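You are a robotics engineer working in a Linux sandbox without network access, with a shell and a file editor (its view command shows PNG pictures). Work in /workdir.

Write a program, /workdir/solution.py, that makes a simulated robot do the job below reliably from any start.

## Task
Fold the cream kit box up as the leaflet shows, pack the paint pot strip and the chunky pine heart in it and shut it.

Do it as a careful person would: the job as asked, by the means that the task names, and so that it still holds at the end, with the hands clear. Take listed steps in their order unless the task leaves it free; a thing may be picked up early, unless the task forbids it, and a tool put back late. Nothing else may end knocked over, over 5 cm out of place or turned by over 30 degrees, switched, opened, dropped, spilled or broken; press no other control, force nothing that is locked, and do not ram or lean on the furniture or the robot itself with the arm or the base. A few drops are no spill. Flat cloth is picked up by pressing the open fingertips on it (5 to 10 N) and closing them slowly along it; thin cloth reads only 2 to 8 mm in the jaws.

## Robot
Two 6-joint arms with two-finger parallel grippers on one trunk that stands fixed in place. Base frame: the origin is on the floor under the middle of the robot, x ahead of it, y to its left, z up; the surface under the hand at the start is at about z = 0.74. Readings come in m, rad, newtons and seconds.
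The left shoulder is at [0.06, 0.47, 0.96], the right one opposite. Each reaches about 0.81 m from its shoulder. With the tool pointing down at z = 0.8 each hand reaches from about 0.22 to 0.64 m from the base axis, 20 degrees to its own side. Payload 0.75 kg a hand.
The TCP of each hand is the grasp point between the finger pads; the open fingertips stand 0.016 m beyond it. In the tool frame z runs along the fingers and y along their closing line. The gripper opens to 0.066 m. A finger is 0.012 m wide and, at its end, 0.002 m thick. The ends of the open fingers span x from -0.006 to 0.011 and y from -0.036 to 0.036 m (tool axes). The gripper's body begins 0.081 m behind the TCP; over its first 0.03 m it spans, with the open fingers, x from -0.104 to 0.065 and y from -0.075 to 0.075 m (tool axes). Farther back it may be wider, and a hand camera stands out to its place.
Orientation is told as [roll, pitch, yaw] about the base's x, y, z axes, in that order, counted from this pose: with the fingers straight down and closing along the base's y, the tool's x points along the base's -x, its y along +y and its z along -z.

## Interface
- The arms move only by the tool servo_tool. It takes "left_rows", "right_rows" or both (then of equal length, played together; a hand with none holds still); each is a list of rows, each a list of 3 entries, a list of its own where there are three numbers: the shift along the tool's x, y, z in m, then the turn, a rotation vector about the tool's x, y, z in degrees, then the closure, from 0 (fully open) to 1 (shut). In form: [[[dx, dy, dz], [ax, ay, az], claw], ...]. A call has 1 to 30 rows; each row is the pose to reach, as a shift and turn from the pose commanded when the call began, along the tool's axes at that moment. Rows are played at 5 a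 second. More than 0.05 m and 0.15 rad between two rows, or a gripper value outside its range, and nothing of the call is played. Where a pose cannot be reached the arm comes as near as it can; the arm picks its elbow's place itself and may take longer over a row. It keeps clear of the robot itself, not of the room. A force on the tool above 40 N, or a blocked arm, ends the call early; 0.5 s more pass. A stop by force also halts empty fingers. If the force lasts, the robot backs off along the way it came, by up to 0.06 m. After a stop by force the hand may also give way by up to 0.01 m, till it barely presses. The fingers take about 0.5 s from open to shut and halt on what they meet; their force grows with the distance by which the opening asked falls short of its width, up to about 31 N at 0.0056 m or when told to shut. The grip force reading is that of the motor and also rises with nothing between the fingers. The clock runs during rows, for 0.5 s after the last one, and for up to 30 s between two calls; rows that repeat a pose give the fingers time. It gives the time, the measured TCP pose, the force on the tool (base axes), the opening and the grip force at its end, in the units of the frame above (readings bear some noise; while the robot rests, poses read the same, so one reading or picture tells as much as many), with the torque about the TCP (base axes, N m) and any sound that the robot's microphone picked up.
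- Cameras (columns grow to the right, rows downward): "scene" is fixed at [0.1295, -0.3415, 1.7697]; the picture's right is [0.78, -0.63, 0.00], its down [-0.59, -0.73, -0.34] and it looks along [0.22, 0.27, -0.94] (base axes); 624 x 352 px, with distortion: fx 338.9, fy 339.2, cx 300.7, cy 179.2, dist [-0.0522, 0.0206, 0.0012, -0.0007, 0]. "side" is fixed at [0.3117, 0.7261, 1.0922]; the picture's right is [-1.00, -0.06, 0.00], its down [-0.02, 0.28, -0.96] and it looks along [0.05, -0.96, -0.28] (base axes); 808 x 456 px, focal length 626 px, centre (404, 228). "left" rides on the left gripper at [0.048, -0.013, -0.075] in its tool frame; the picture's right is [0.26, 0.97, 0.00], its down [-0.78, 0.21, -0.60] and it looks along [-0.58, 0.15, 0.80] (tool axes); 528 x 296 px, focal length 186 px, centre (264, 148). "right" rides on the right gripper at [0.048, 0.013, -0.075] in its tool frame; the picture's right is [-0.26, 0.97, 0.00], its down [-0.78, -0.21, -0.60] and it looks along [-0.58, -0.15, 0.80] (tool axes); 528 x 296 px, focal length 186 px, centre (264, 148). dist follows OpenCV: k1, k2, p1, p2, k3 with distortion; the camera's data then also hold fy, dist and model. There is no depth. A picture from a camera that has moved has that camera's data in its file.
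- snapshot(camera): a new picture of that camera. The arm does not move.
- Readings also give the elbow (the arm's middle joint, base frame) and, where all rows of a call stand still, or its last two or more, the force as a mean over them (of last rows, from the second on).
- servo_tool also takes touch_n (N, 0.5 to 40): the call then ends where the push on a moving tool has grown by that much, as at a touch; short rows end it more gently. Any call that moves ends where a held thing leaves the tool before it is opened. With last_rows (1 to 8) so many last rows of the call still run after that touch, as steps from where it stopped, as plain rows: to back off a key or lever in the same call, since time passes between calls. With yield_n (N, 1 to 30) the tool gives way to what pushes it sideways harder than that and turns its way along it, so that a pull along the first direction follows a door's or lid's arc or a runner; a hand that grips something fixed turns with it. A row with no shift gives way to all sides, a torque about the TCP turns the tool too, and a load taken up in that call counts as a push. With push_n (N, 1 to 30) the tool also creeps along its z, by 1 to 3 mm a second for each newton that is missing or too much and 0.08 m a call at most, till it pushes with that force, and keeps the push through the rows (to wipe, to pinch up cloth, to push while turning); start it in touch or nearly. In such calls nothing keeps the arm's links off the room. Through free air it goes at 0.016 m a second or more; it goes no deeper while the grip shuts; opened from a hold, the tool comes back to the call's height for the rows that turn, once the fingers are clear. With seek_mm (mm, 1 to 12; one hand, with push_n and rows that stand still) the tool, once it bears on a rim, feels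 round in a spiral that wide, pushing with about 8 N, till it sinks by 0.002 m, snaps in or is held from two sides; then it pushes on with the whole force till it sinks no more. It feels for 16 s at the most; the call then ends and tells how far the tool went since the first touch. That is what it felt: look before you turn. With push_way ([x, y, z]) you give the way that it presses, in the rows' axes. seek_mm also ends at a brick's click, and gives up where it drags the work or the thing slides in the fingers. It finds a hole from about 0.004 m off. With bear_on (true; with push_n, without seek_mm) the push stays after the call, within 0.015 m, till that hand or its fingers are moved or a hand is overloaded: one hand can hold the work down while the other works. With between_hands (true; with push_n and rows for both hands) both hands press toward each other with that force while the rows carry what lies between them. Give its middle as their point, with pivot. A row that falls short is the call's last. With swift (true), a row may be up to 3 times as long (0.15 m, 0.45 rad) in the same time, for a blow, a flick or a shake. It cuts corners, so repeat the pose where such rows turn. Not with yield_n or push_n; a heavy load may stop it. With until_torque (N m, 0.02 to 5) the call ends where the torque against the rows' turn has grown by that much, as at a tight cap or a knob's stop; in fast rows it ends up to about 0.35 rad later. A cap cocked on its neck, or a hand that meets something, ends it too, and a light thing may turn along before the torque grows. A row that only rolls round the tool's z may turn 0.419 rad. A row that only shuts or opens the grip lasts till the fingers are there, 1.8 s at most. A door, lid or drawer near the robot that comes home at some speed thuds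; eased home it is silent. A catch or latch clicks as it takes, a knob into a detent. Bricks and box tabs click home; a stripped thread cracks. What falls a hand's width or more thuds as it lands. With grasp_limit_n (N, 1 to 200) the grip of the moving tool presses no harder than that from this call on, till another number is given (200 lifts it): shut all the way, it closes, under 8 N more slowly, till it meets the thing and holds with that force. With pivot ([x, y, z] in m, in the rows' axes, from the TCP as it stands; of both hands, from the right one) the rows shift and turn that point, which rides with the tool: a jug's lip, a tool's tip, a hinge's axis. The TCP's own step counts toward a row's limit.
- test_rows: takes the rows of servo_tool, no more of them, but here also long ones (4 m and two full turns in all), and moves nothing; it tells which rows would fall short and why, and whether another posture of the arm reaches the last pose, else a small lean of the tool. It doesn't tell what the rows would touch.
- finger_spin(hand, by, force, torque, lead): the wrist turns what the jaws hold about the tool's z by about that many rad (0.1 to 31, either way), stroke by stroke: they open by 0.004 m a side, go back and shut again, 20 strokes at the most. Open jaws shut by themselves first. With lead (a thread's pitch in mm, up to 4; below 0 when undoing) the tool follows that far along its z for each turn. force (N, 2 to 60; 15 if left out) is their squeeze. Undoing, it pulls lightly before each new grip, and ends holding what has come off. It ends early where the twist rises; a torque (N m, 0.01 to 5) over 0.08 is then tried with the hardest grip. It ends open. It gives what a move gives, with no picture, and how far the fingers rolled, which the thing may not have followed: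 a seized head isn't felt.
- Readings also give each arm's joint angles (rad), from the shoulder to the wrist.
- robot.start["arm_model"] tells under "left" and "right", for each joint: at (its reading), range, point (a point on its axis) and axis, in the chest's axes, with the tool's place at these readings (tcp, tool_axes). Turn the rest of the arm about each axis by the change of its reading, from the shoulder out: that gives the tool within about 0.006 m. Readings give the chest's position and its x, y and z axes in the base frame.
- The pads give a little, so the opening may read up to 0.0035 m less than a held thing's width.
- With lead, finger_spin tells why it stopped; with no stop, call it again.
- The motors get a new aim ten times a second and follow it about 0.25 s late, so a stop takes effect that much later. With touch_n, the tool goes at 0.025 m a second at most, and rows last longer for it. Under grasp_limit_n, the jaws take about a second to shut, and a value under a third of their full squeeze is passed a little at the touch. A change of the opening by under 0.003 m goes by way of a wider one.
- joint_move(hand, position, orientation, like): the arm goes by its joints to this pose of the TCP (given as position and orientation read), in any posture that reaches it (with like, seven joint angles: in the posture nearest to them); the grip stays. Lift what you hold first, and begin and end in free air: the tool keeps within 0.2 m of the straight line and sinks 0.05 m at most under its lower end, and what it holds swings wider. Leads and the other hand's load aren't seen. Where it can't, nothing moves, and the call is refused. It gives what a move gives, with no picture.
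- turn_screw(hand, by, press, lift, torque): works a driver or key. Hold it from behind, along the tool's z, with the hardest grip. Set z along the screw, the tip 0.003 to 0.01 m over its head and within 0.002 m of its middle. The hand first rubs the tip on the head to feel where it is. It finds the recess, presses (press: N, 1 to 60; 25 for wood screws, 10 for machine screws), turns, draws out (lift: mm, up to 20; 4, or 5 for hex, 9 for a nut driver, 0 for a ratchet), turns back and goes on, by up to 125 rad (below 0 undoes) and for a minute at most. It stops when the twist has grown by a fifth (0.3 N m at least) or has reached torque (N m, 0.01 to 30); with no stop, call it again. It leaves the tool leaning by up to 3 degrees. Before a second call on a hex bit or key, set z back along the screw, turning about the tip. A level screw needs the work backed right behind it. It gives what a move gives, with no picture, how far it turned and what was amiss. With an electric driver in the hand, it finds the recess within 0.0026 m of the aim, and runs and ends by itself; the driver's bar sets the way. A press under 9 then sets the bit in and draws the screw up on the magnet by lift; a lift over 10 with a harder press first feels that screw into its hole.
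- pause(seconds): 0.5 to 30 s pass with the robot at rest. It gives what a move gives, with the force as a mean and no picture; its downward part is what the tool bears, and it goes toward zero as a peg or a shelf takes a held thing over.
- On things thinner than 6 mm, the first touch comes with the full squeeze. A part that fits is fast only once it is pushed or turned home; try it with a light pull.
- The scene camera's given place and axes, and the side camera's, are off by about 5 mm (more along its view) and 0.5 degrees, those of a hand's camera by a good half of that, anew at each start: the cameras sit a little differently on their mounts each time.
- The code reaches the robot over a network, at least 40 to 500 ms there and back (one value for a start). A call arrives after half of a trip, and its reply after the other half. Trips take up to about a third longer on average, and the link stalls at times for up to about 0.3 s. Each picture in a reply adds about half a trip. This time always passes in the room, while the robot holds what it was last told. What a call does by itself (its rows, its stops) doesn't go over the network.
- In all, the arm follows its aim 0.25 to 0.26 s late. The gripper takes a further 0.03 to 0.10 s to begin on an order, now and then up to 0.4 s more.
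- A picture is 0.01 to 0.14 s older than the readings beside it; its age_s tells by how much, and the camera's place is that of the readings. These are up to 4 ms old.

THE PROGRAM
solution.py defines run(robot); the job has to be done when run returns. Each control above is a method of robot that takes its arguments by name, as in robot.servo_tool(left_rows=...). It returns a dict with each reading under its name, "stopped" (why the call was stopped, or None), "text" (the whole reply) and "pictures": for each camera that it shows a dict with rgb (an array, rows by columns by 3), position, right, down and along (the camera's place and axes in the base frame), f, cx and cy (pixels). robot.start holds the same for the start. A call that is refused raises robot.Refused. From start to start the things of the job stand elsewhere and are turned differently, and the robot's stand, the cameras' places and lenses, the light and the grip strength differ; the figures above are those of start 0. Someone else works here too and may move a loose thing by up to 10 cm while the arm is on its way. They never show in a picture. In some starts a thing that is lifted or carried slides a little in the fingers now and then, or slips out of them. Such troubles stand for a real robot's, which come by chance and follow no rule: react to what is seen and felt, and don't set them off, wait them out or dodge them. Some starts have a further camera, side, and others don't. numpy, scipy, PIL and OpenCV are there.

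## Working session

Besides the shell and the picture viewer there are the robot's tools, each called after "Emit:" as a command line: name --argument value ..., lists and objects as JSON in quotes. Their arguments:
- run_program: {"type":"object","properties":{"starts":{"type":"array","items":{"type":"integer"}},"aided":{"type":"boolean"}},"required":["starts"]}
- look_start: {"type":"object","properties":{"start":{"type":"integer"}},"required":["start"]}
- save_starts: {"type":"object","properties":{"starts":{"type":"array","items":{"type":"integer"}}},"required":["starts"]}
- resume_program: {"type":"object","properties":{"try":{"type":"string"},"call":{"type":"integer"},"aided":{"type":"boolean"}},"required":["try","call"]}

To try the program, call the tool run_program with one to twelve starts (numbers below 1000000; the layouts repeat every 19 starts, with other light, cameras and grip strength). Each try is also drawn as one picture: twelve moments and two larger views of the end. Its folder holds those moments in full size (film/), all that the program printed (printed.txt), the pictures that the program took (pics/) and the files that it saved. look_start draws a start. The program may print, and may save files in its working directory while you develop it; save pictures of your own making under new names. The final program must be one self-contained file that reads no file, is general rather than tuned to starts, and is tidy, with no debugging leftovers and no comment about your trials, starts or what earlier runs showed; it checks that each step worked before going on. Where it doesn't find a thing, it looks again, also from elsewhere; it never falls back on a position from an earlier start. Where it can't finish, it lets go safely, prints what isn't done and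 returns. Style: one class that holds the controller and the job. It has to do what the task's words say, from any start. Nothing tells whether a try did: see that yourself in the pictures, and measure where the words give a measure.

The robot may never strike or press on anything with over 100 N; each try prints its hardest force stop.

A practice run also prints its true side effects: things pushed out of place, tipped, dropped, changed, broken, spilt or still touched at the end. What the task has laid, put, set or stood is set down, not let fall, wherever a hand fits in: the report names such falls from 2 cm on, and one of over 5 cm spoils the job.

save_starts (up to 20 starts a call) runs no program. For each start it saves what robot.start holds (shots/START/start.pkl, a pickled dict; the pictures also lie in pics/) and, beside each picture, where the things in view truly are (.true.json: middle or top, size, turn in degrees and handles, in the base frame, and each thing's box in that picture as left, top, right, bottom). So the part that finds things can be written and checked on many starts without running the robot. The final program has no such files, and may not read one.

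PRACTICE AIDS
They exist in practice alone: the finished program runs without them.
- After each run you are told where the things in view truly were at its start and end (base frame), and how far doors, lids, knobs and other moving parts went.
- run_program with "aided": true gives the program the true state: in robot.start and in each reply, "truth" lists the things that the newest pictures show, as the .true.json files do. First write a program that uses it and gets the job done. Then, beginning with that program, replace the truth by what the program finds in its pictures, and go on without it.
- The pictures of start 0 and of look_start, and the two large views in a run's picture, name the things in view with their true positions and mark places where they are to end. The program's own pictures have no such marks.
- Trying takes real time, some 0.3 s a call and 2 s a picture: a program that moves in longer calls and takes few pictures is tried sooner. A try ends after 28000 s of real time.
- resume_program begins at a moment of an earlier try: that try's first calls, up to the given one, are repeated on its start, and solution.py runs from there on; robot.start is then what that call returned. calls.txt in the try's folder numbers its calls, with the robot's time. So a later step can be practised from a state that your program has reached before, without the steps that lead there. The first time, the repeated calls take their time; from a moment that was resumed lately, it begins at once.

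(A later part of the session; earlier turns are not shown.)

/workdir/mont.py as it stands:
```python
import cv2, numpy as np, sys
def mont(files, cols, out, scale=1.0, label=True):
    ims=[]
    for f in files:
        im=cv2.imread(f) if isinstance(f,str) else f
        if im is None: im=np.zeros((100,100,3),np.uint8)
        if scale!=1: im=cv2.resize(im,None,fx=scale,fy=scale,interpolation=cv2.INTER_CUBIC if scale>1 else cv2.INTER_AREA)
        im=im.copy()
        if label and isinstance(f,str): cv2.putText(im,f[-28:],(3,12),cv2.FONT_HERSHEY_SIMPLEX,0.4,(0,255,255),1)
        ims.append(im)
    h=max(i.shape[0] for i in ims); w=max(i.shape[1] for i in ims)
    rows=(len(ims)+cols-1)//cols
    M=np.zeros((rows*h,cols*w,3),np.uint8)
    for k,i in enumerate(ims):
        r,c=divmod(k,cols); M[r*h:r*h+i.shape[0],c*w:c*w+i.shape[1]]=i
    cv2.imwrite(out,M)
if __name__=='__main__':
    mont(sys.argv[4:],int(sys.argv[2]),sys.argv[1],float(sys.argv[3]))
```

View /workdir/v/a.png

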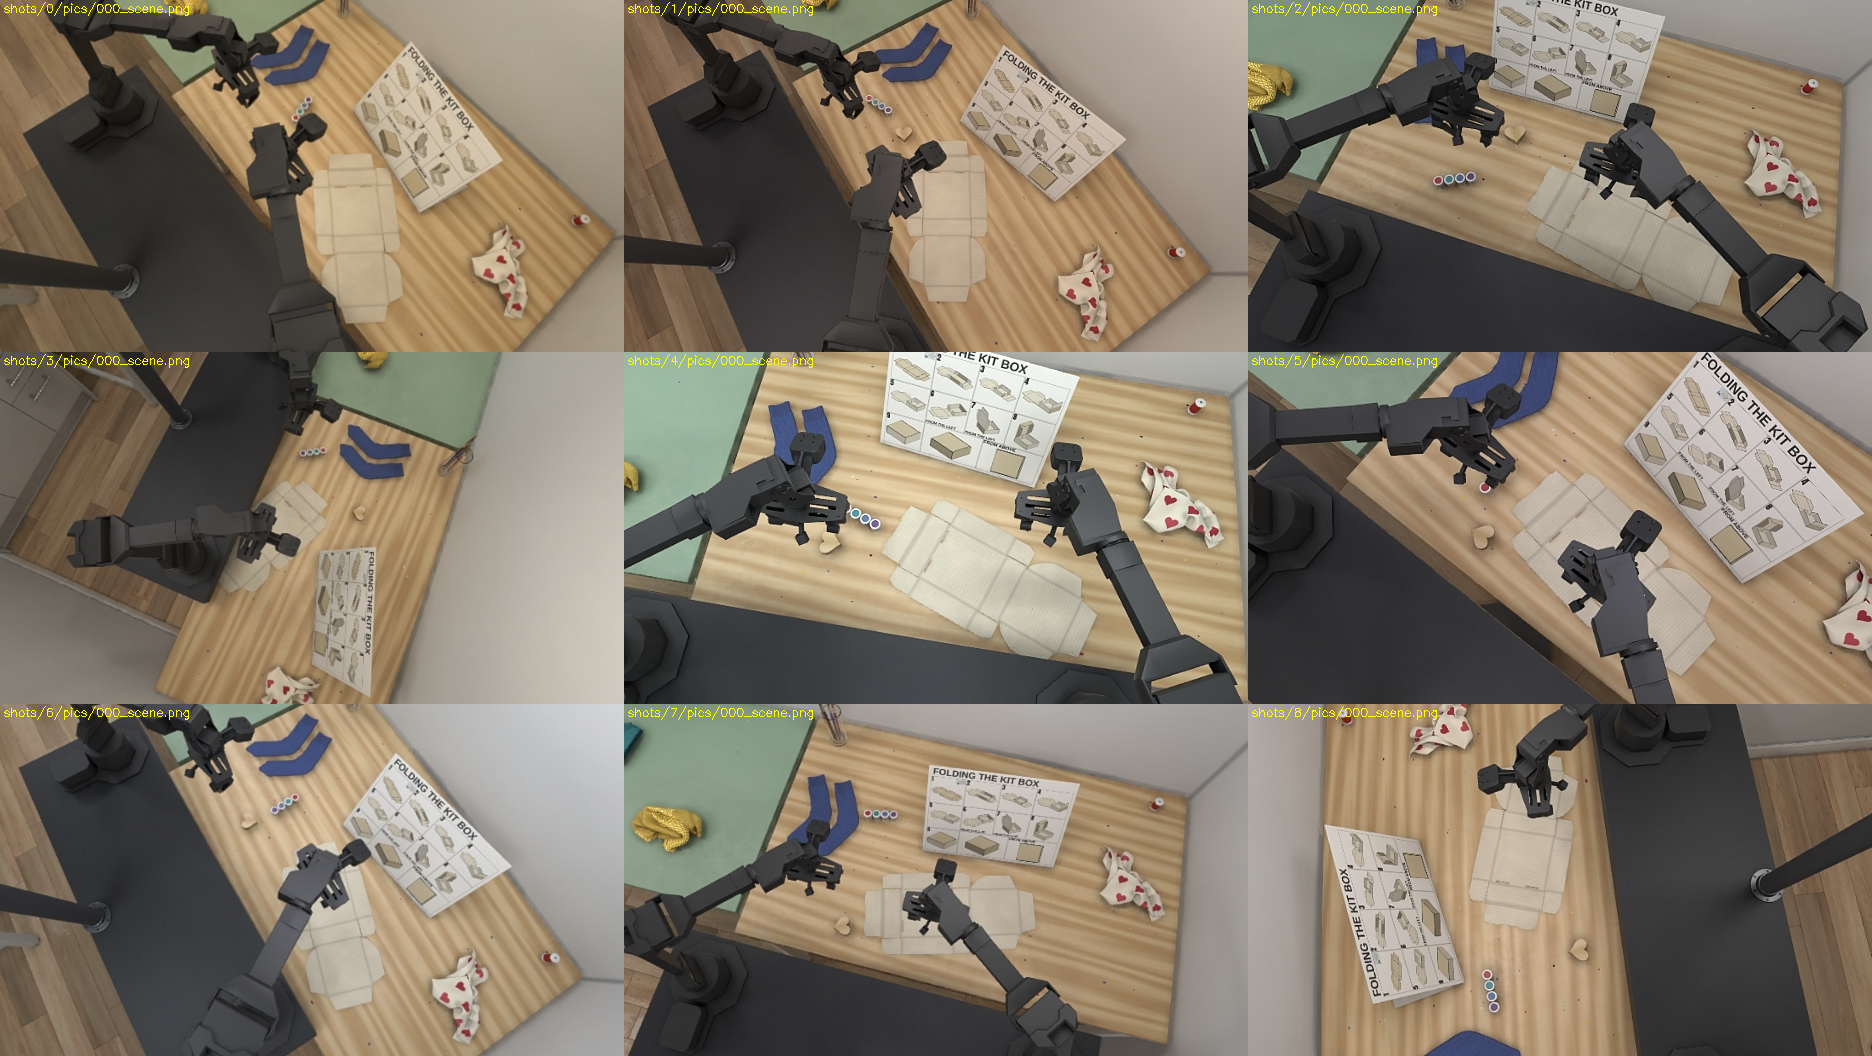

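View /workdir/v/b.png

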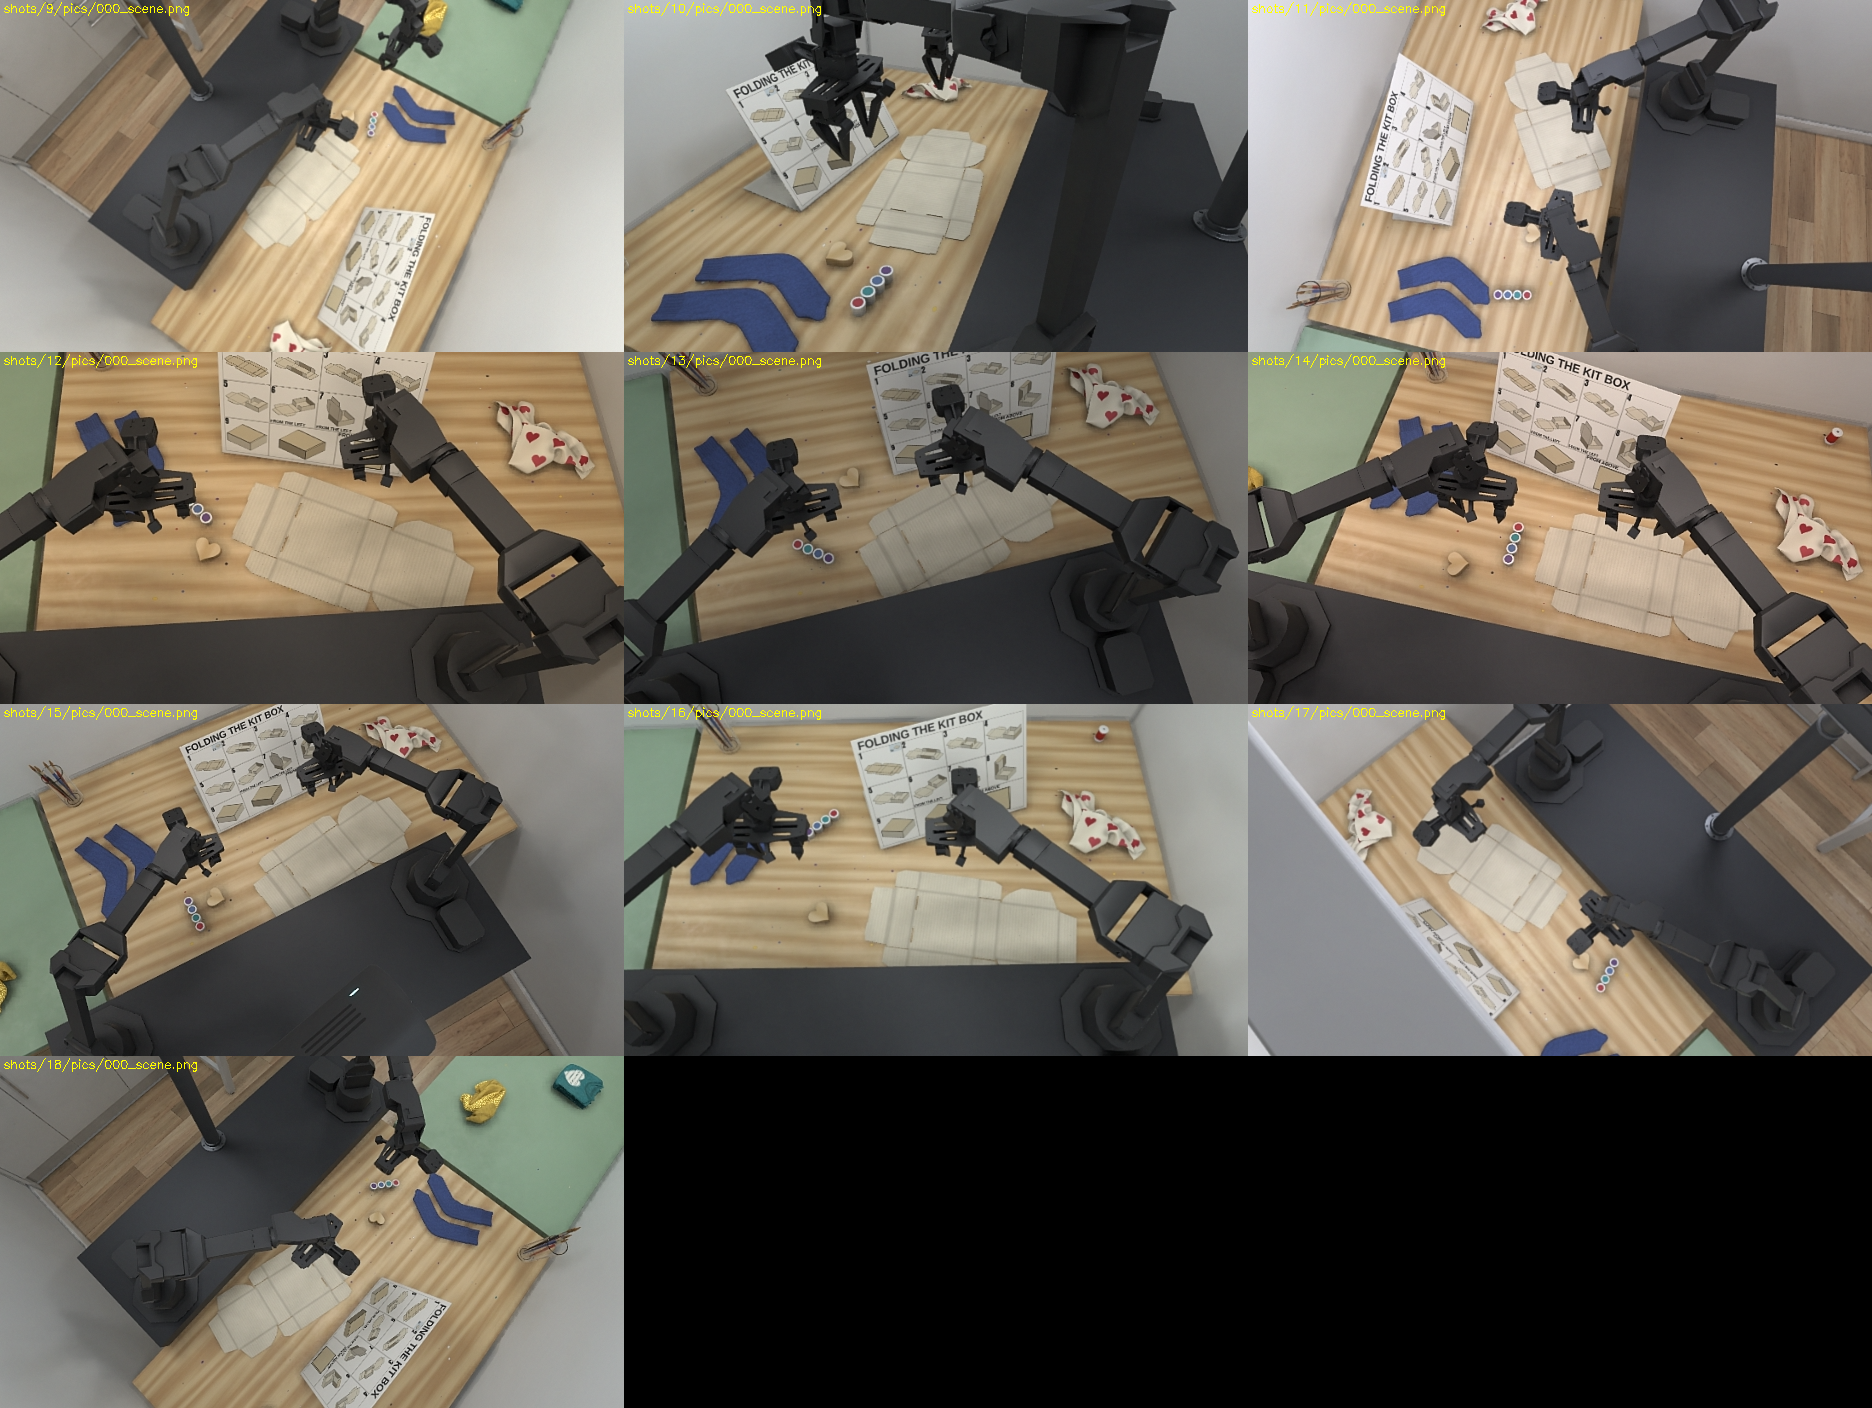

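View /workdir/v/c.png

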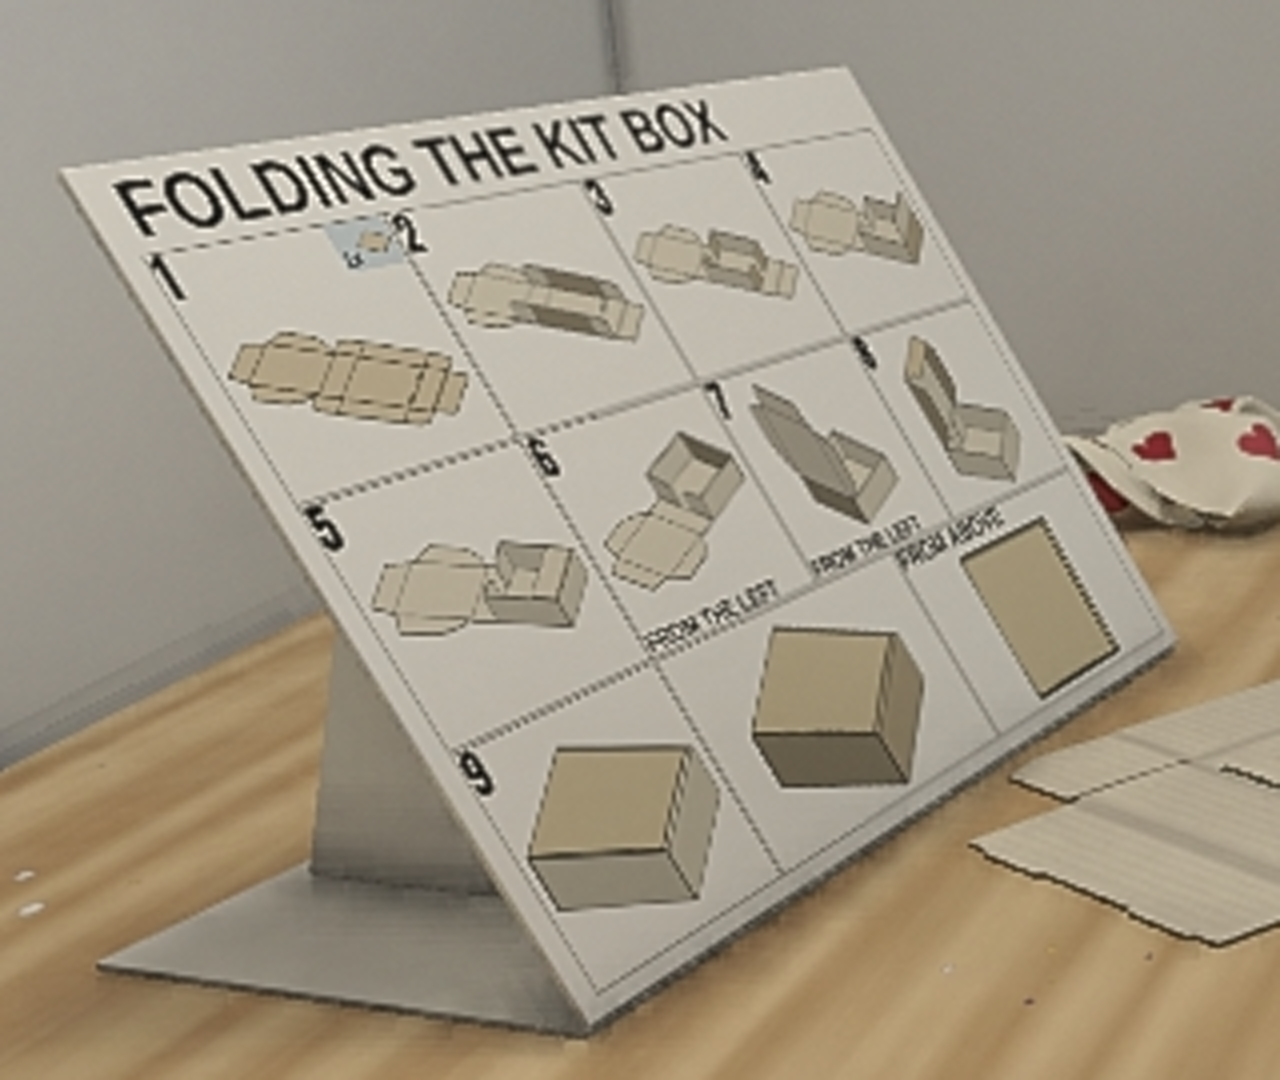

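```bash
cd /workdir; cat > t.py <<'E'
import json,glob,pickle,numpy as np
for s in range(19):
    th={}
    for f in glob.glob(f'shots/{s}/pics/*.true.json'):
        for t in json.load(open(f))['things']: th[t['name']]=t
    d=pickle.load(open(f'shots/{s}/start.pkl','rb'))
    b=th['cream kit box'];p=th.get('paint pot strip');h=th.get('chunky pine heart')
    print(s,b['centre'],b['size'],b['yaw'],'|',p and (p['centre'],p['size'],p['yaw']),'|',h and (h['centre'],h['size'],h['yaw']), len(th))
    print('    ',d['chest position'],d['arm_model']['left']['point'][1],d['arm_model']['right']['point'][1],[ (c,p['rgb'].shape[:2],round(p['f'])) for c,p in d['pictures'].items()], d['pictures']['scene']['position'],d['pictures']['side']['position'] if 'side' in d['pictures'] else None)
    if s in(4,):
        for k,v in th.items(): print('       ',v)
E
python3 t.py
```

```text
0 [0.438, -0.236, 0.741] [0.152, 0.161, 0.002] 143.0 | ([0.532, 0.143, 0.752], [0.11, 0.026, 0.024], 20.0) | ([0.381, 0.161, 0.75], [0.058, 0.05, 0.02], -122.0) 13
     [-0.0002, 0.0, 0.9599] [0.06, 0.47, 0.0] [0.06, -0.47, 0.0] [('scene', (352, 624), 339), ('right', (296, 528), 186), ('left', (296, 528), 186), ('side', (456, 808), 626)] [ 0.1295 -0.3415  1.7697] [0.3117 0.7261 1.0922]
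1 [0.461, -0.173, 0.741] [0.152, 0.161, 0.002] 147.0 | ([0.435, 0.224, 0.752], [0.11, 0.026, 0.024], -66.0) | ([0.452, 0.081, 0.75], [0.058, 0.05, 0.02], -28.0) 16
     [-0.0, 0.0, 0.9599] [0.06, 0.47, 0.0] [0.06, -0.47, 0.0] [('scene', (352, 624), 322), ('right', (296, 528), 186), ('left', (296, 528), 186), ('side', (456, 808), 626)] [ 0.2777 -0.3571  1.7701] [-0.5486  0.5478  1.2962]
2 [0.345, -0.096, 0.741] [0.152, 0.161, 0.002] 169.0 | ([0.331, 0.303, 0.752], [0.11, 0.026, 0.024], -65.0) | ([0.503, 0.197, 0.75], [0.058, 0.05, 0.02], -62.0) 16
     [0.0, 0.0, 0.96] [0.06, 0.47, 0.0] [0.06, -0.47, 0.0] [('scene', (352, 624), 406), ('right', (296, 528), 186), ('left', (296, 528), 186), ('side', (456, 808), 626)] [ 0.0279 -0.0481  1.7466] [0.0798 0.7812 1.1398]
3 [0.311, -0.225, 0.741] [0.152, 0.161, 0.002] 156.0 | ([0.315, 0.099, 0.752], [0.11, 0.026, 0.024], -149.0) | ([0.576, -0.069, 0.75], [0.058, 0.05, 0.02], -84.0) 16
     [0.0001, -0.0003, 0.96] [0.06, 0.47, 0.0] [0.06, -0.47, 0.0] [('scene', (352, 624), 276), ('right', (296, 528), 186), ('left', (296, 528), 186), ('side', (456, 808), 626)] [ 0.4513 -0.3859  1.8164] [-0.4072  0.26    1.1284]
4 [0.368, -0.189, 0.741] [0.152, 0.161, 0.002] 159.0 | ([0.448, 0.078, 0.752], [0.11, 0.026, 0.024], -110.0) | ([0.371, 0.137, 0.75], [0.058, 0.05, 0.02], -1.0) 16
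     [0.0002, 0.0002, 0.9599] [0.06, 0.47, 0.0] [0.06, -0.47, 0.0] [('scene', (352, 624), 435), ('right', (296, 528), 186), ('left', (296, 528), 186), ('side', (456, 808), 626)] [ 0.116  -0.1356  1.7677] [0.2477 0.6984 1.069 ]
        {'name': 'cream kit box', 'centre': [0.368, -0.189, 0.741], 'size': [0.152, 0.161, 0.002], 'yaw': 159.0, 'tilt': 0, 'foot_top_z': [0.74, 0.742], 'box': [36, 0, 158, 82]}
        {'name': 'paint pot strip', 'centre': [0.448, 0.078, 0.752], 'size': [0.11, 0.026, 0.024], 'yaw': -110.0, 'tilt': 0, 'foot_top_z': [0.74, 0.764], 'box': [218, 84, 266, 122]}
        {'name': 'cream kit box inside', 'top': [0.367, -0.19, 0.742], 'size': [0.126, 0.126], 'yaw': 159.0}
        {'name': 'chunky pine heart', 'centre': [0.371, 0.137, 0.75], 'size': [0.058, 0.05, 0.02], 'yaw': -1.0, 'tilt': 0, 'foot_top_z': [0.74, 0.76], 'box': [270, 58, 299, 92]}
        {'name': 'cream kit box left back ear', 'centre': [0.426, -0.325, 0.741], 'handles': [[0.408, -0.342, 0.741]], 'moves': 'turns', 'axis': [-0.93, 0.36, 0.0], 'pivot': [0.436, -0.299, 0.741], 'now': 0.0, 'shut_open': [90.0, 0.0], 'box': [0, 5, 39, 52]}
        {'name': 'cream kit box back wall', 'centre': [0.33, -0.289, 0.741], 'moves': 'turns', 'axis': [-0.93, 0.36, 0.0], 'pivot': [0.339, -0.264, 0.741], 'now': -0.0, 'shut_open': [90.0, 0.0], 'box': [0, 0, 37, 25]}
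        {'name': 'cream kit box left lid wing', 'centre': [0.378, -0.421, 0.741], 'handles': [[0.389, -0.439, 0.741]], 'moves': 'turns', 'axis': [-0.36, -0.93, 0.0], 'pivot': [0.361, -0.411, 0.741], 'now': 0.0, 'shut_open': [90.0, 0.0]}
        {'name': 'cream kit box left side', 'centre': [0.464, -0.226, 0.741], 'moves': 'turns', 'axis': [-0.36, -0.93, 0.0], 'pivot': [0.439, -0.216, 0.741], 'now': -0.0, 'shut_open': [90.0, 0.0], 'box': [39, 27, 134, 101]}
        {'name': 'cream kit box lid', 'centre': [0.293, -0.385, 0.741], 'moves': 'turns', 'axis': [-0.93, 0.36, 0.0], 'pivot': [0.32, -0.313, 0.741], 'now': 0.0, 'shut_open': [90.0, 0.0]}
        {'name': 'cream kit box right back ear', 'centre': [0.234, -0.252, 0.741], 'handles': [[0.23, -0.274, 0.741]], 'moves': 'turns', 'axis': [-0.93, 0.36, 0.0], 'pivot': [0.244, -0.225, 0.741], 'now': 0.0, 'shut_open': [90.0, 0.0]}
        {'name': 'cream kit box right lid wing', 'centre': [0.205, -0.355, 0.741], 'handles': [[0.185, -0.361, 0.741]], 'moves': 'turns', 'axis': [0.36, 0.93, 0.0], 'pivot': [0.226, -0.359, 0.741], 'now': 0.0, 'shut_open': [90.0, 0.0]}
        {'name': 'cream kit box right front ear', 'centre': [0.31, -0.053, 0.741], 'handles': [[0.323, -0.033, 0.741]], 'moves': 'turns', 'axis': [0.93, -0.36, 0.0], 'pivot': [0.299, -0.08, 0.741], 'now': -0.0, 'shut_open': [90.0, 0.0], 'box': [157, 0, 202, 28]}
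        {'name': 'cream kit box lid flap', 'centre': [0.258, -0.476, 0.741], 'handles': [[0.253, -0.49, 0.741]], 'moves': 'turns', 'axis': [-0.93, 0.36, 0.0], 'pivot': [0.266, -0.456, 0.741], 'now': 0.0, 'shut_open': [90.0, 0.0]}
        {'name': 'cream kit box right side', 'centre': [0.272, -0.152, 0.741], 'moves': 'turns', 'axis': [0.36, 0.93, 0.0], 'pivot': [0.297, -0.162, 0.741], 'now': -0.0, 'shut_open': [90.0, 0.0]}
        {'name': 'cream kit box left front ear', 'centre': [0.502, -0.126, 0.741], 'handles': [[0.5, -0.101, 0.741]], 'moves': 'turns', 'axis': [0.93, -0.36, 0.0], 'pivot': [0.492, -0.153, 0.741], 'now': -0.0, 'shut_open': [90.0, 0.0], 'box': [128, 82, 163, 104]}
        {'name': 'cream kit box inner wall', 'centre': [0.427, -0.035, 0.741], 'handles': [[0.433, -0.018, 0.741]], 'moves': 'turns', 'axis': [0.93, -0.36, 0.0], 'pivot': [0.418, -0.059, 0.741], 'now': -0.0, 'shut_open': [90.0, 0.0], 'box': [164, 31, 218, 100]}
5 [0.429, -0.069, 0.741] [0.152, 0.161, 0.002] 171.0 | ([0.433, 0.204, 0.752], [0.11, 0.026, 0.024], -4.0) | ([0.299, 0.145, 0.75], [0.058, 0.05, 0.02], -172.0) 16
     [0.0001, -0.0001, 0.9598] [0.06, 0.47, 0.0] [0.06, -0.47, 0.0] [('scene', (352, 624), 461), ('right', (296, 528), 186), ('left', (296, 528), 186), ('side', (456, 808), 626)] [ 0.2156 -0.1213  1.7659] [0.3197 0.7669 1.1324]
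6 [0.414, -0.297, 0.741] [0.152, 0.161, 0.002] 161.0 | ([0.465, 0.059, 0.752], [0.11, 0.026, 0.024], -176.0) | ([0.332, 0.068, 0.75], [0.058, 0.05, 0.02], 47.0) 16
     [-0.0, -0.0002, 0.96] [0.06, 0.47, 0.0] [0.06, -0.47, 0.0] [('scene', (352, 624), 321), ('right', (296, 528), 186), ('left', (296, 528), 186), ('side', (456, 808), 626)] [ 0.2405 -0.4043  1.7608] [-0.2226  0.2664  1.2665]
7 [0.417, -0.063, 0.741] [0.152, 0.161, 0.002] -165.0 | ([0.696, 0.164, 0.752], [0.11, 0.026, 0.024], -79.0) | ([0.308, 0.175, 0.75], [0.058, 0.05, 0.02], -155.0) 16
     [0.0001, -0.0001, 0.9599] [0.06, 0.47, 0.0] [0.06, -0.47, 0.0] [('scene', (352, 624), 461), ('right', (296, 528), 186), ('left', (296, 528), 186), ('side', (456, 808), 626)] [ 0.0587 -0.157   2.1126] [-0.1494  0.5585  1.2097]
8 [0.416, -0.164, 0.741] [0.152, 0.161, 0.002] 164.0 | ([0.528, 0.185, 0.752], [0.11, 0.026, 0.024], 98.0) | ([0.292, 0.105, 0.75], [0.058, 0.05, 0.02], 92.0) 16
     [-0.0, -0.0001, 0.96] [0.06, 0.47, 0.0] [0.06, -0.47, 0.0] [('scene', (352, 624), 461), ('right', (296, 528), 186), ('left', (296, 528), 186), ('side', (456, 808), 626)] [0.3815 0.2156 1.9776] [-0.43    0.7548  1.188 ]
9 [0.316, -0.032, 0.741] [0.152, 0.161, 0.002] 169.0 | ([0.411, 0.261, 0.752], [0.11, 0.026, 0.024], -72.0) | ([0.313, 0.252, 0.75], [0.058, 0.05, 0.02], 165.0) 16
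     [0.0001, -0.0, 0.9601] [0.06, 0.47, 0.0] [0.06, -0.47, 0.0] [('scene', (352, 624), 286), ('right', (296, 528), 186), ('left', (296, 528), 186), ('side', (456, 808), 626)] [ 0.4364 -0.3179  1.7772] [-0.3329  0.5221  1.2332]
10 [0.382, -0.011, 0.741] [0.152, 0.161, 0.002] -172.0 | ([0.355, 0.302, 0.752], [0.11, 0.026, 0.024], -99.0) | ([0.459, 0.251, 0.75], [0.058, 0.05, 0.02], 147.0) 16
     [0.0, -0.0001, 0.9601] [0.06, 0.47, 0.0] [0.06, -0.47, 0.0] [('scene', (352, 624), 413), ('right', (296, 528), 186), ('left', (296, 528), 186), ('side', (456, 808), 626)] [0.0867 0.7218 1.328 ] [0.0835 1.5768 1.1928]
11 [0.401, -0.31, 0.741] [0.152, 0.161, 0.002] -149.0 | ([0.445, 0.194, 0.752], [0.11, 0.026, 0.024], 11.0) | ([0.421, 0.01, 0.75], [0.058, 0.05, 0.02], -87.0) 16
     [0.0001, 0.0, 0.96] [0.06, 0.47, 0.0] [0.06, -0.47, 0.0] [('scene', (352, 624), 345), ('right', (296, 528), 186), ('left', (296, 528), 186), ('side', (456, 808), 626)] [0.3537 0.0984 1.8089] [-0.2423  0.4354  1.0948]
12 [0.353, -0.227, 0.741] [0.152, 0.161, 0.002] 156.0 | ([0.442, 0.055, 0.752], [0.11, 0.026, 0.024], -139.0) | ([0.336, 0.029, 0.75], [0.058, 0.05, 0.02], -120.0) 16
     [-0.0001, -0.0, 0.9599] [0.06, 0.47, 0.0] [0.06, -0.47, 0.0] [('scene', (352, 624), 461), ('right', (296, 528), 186), ('left', (296, 528), 186), ('side', (456, 808), 626)] [ 0.0752 -0.1574  1.7134] [-0.0549  0.478   1.1674]
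13 [0.297, -0.171, 0.741] [0.152, 0.161, 0.002] -164.0 | ([0.331, 0.137, 0.752], [0.11, 0.026, 0.024], -127.0) | ([0.49, 0.011, 0.75], [0.058, 0.05, 0.02], -56.0) 16
     [-0.0, 0.0001, 0.9601] [0.06, 0.47, 0.0] [0.06, -0.47, 0.0] [('scene', (352, 624), 422), ('right', (296, 528), 186), ('left', (296, 528), 186), ('side', (456, 808), 626)] [ 0.1128 -0.0889  1.765 ] [-0.512   0.6484  1.3584]
14 [0.372, -0.208, 0.741] [0.152, 0.161, 0.002] 177.0 | ([0.385, 0.052, 0.752], [0.11, 0.026, 0.024], 177.0) | ([0.31, 0.168, 0.75], [0.058, 0.05, 0.02], 14.0) 16
     [0.0001, -0.0, 0.9599] [0.06, 0.47, 0.0] [0.06, -0.47, 0.0] [('scene', (352, 624), 461), ('right', (296, 528), 186), ('left', (296, 528), 186), ('side', (456, 808), 626)] [ 0.0114 -0.1174  1.7814] [0.176  0.7124 1.1822]
15 [0.281, -0.241, 0.741] [0.152, 0.161, 0.002] -171.0 | ([0.313, 0.148, 0.752], [0.11, 0.026, 0.024], 0.0) | ([0.329, 0.07, 0.75], [0.058, 0.05, 0.02], -41.0) 16
     [0.0, -0.0001, 0.9598] [0.06, 0.47, 0.0] [0.06, -0.47, 0.0] [('scene', (352, 624), 461), ('right', (296, 528), 186), ('left', (296, 528), 186), ('side', (456, 808), 626)] [-0.1374  0.0458  2.0392] [-0.3174  0.378   1.1723]
16 [0.297, -0.129, 0.741] [0.152, 0.161, 0.002] 171.0 | ([0.574, 0.194, 0.752], [0.11, 0.026, 0.024], 130.0) | ([0.32, 0.178, 0.75], [0.058, 0.05, 0.02], -36.0) 16
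     [-0.0001, -0.0002, 0.96] [0.06, 0.47, 0.0] [0.06, -0.47, 0.0] [('scene', (352, 624), 411), ('right', (296, 528), 186), ('left', (296, 528), 186), ('side', (456, 808), 556)] [ 0.04   -0.0831  1.741 ] [0.8108 0.5987 1.124 ]
17 [0.37, -0.332, 0.741] [0.152, 0.161, 0.002] -166.0 | ([0.339, 0.101, 0.752], [0.11, 0.026, 0.024], -161.0) | ([0.369, 0.026, 0.75], [0.058, 0.05, 0.02], 178.0) 16
     [-0.0, -0.0001, 0.96] [0.06, 0.47, 0.0] [0.06, -0.47, 0.0] [('scene', (352, 624), 461), ('right', (296, 528), 186), ('left', (296, 528), 186), ('side', (456, 808), 608)] [ 0.4868 -0.012   2.1474] [-0.1258  0.4782  1.1625]
18 [0.36, -0.172, 0.741] [0.152, 0.161, 0.002] 164.0 | ([0.356, 0.31, 0.752], [0.11, 0.026, 0.024], -130.0) | ([0.413, 0.193, 0.75], [0.058, 0.05, 0.02], -155.0) 16
     [-0.0, 0.0, 0.9601] [0.06, 0.47, 0.0] [0.06, -0.47, 0.0] [('scene', (352, 624), 307), ('right', (296, 528), 186), ('left', (296, 528), 186), ('side', (456, 808), 626)] [ 0.4447 -0.245   1.8083] [-0.0231 -0.0055  2.1298]
```

```bash
cd /workdir; python3 mont.py v/a.png 2 1 $(for i in 1 2 3 4 5 6 7 8; do echo shots/$i/pics/000_side.png; done)
```

```text
(no output)
```

View /workdir/v/a.png

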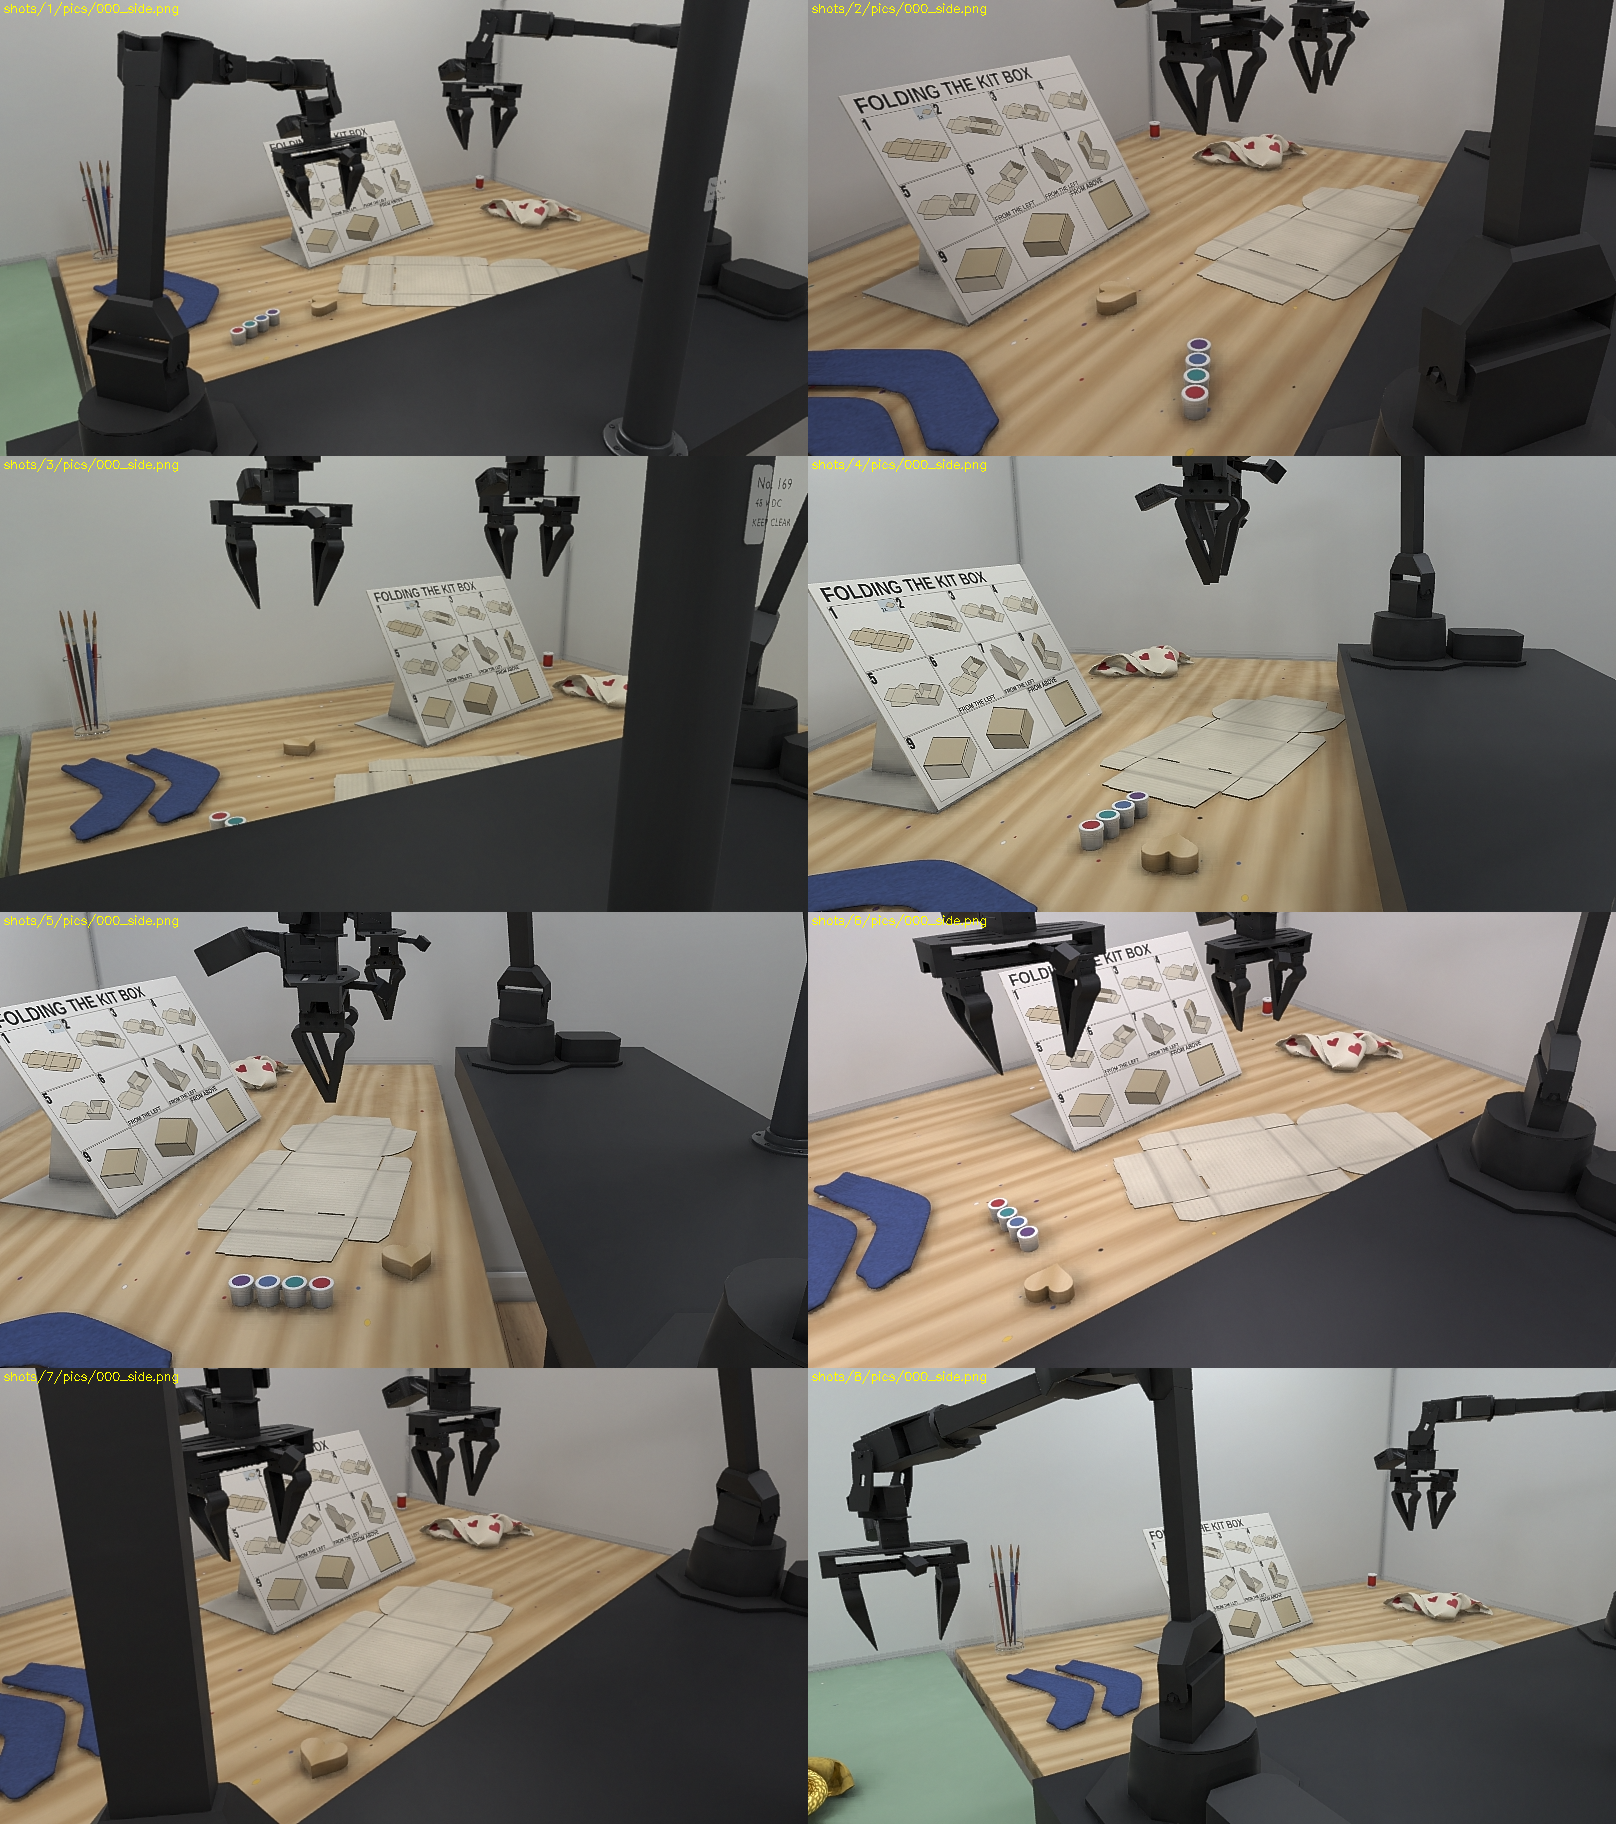

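```bash
cd /workdir; cat > geo.py <<'E'
import json,glob,pickle,numpy as np,cv2
def load(s):
    d=pickle.load(open(f'shots/{s}/start.pkl','rb'))
    th={}
    for f in glob.glob(f'shots/{s}/pics/*.true.json'):
        for t in json.load(open(f))['things']: th[t['name']]=t
    return d,th
def project(p,X):
    X=np.asarray(X,float); D=X-np.asarray(p['position'])
    z=D@np.asarray(p['along']); x=D@np.asarray(p['right'])/z; y=D@np.asarray(p['down'])/z
    if 'dist' in p:
        k1,k2,p1,p2,k3=p['dist']; r2=x*x+y*y; g=1+k1*r2+k2*r2*r2+k3*r2**3
        x,y=x*g+2*p1*x*y+p2*(r2+2*x*x), y*g+p1*(r2+2*y*y)+2*p2*x*y
    return np.stack([p['cx']+p['f']*x,p['cy']+p.get('fy',p['f'])*y],-1)
def rect(p,o,ex,ey,xr,yr,res):
    xs=np.arange(xr[0],xr[1],res); ys=np.arange(yr[0],yr[1],res)
    X=np.asarray(o)+xs[None,:,None]*np.asarray(ex)+ys[:,None,None]*np.asarray(ey)
    uv=project(p,X).astype(np.float32)-0.5
    return cv2.remap(p['rgb'],uv[...,0],uv[...,1],cv2.INTER_CUBIC)
E
python3 - <<'E'
from geo import *
d,th=load(4)
im=d['pictures']['side']['rgb']
src=np.float32([[-8,130],[213,107],[293,258],[132,355]])
M=cv2.getPerspectiveTransform(src,np.float32([[0,0],[1200,0],[1200,900],[0,900]]))
cv2.imwrite('v/a.png',cv2.warpPerspective(im,M,(1200,900),flags=cv2.INTER_CUBIC)[...,::-1])
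out=[]
for s,c in((4,'scene'),(5,'side')):
    d,th=load(s); b=th['cream kit box']; a=np.radians(b['yaw'])
    ex=np.array([np.cos(a),np.sin(a),0]); ey=np.array([-np.sin(a),np.cos(a),0])
    out.append(rect(d['pictures'][c],[*b['centre'][:2],0.742],ey,ex,(-0.22,0.36),(-0.15,0.15),0.0005))
cv2.imwrite('v/b.png',np.vstack(out)[...,::-1])
# mean geometry in box frame
acc={}
for s in range(19):
    d,th=load(s); b=th['cream kit box']; 
    a=np.radians(b['yaw']); R=np.array([[np.cos(a),np.sin(a)],[-np.sin(a),np.cos(a)]])
    for k,t in th.items():
        if 'pivot' in t:
            v=[R@(np.array(t[q][:2])-b['centre'][:2]) for q in('centre','pivot')]+[R@np.array(t['axis'][:2])]
            if 'handles' in t: v.append(R@(np.array(t['handles'][0][:2])-b['centre'][:2]))
            acc.setdefault(k,[]).append(np.concatenate(v))
for k,v in acc.items(): print(k[14:],np.round(np.mean(v,0)*1000,1))
E
```

```text
right side [ 1.026e+02  2.000e-01  7.620e+01  1.000e-01  1.500e+00 -9.990e+02]
right back ear [102.2 106.6 103.   77.7 999.2   1.   97.9 128.5]
right front ear [ 102.6 -106.7  103.2  -77.5 -998.7   -1.1   98.3 -129.6]
back wall [-1.00e-01  1.07e+02 -0.00e+00  8.06e+01  9.99e+02  1.20e+00]
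right lid wing [ 9.240e+01  2.131e+02  7.190e+01  2.099e+02  9.000e-01 -9.991e+02
  1.088e+02  2.257e+02]
front wall [ 1.000e-01 -1.070e+02  0.000e+00 -8.060e+01 -9.991e+02 -1.400e+00]
wall top [ 1.000e-01 -1.361e+02  1.000e-01 -1.330e+02 -9.991e+02 -1.400e+00]
inner wall [ 1.000e-01 -1.648e+02  0.000e+00 -1.389e+02 -9.991e+02 -1.000e+00
  2.000e-01 -1.827e+02]
lid [-2.000e-01  2.095e+02 -1.000e-01  1.331e+02  9.990e+02  1.200e+00]
left back ear [-102.4  106.2 -103.1   77.7  998.9    1.1  -91.9  128.4]
left side [-102.7   -0.   -76.1    0.    -1.1  998.9]
left lid wing [ -92.7  213.1  -72.6  209.9   -1.5  998.3 -109.5  225.7]
left front ear [-1.023e+02 -1.071e+02 -1.030e+02 -7.780e+01 -9.989e+02 -9.000e-01
 -9.160e+01 -1.297e+02]
lid flap [-3.000e-01  3.079e+02 -5.000e-01  2.862e+02  9.956e+02  1.000e+00
 -4.000e-01  3.225e+02]
```

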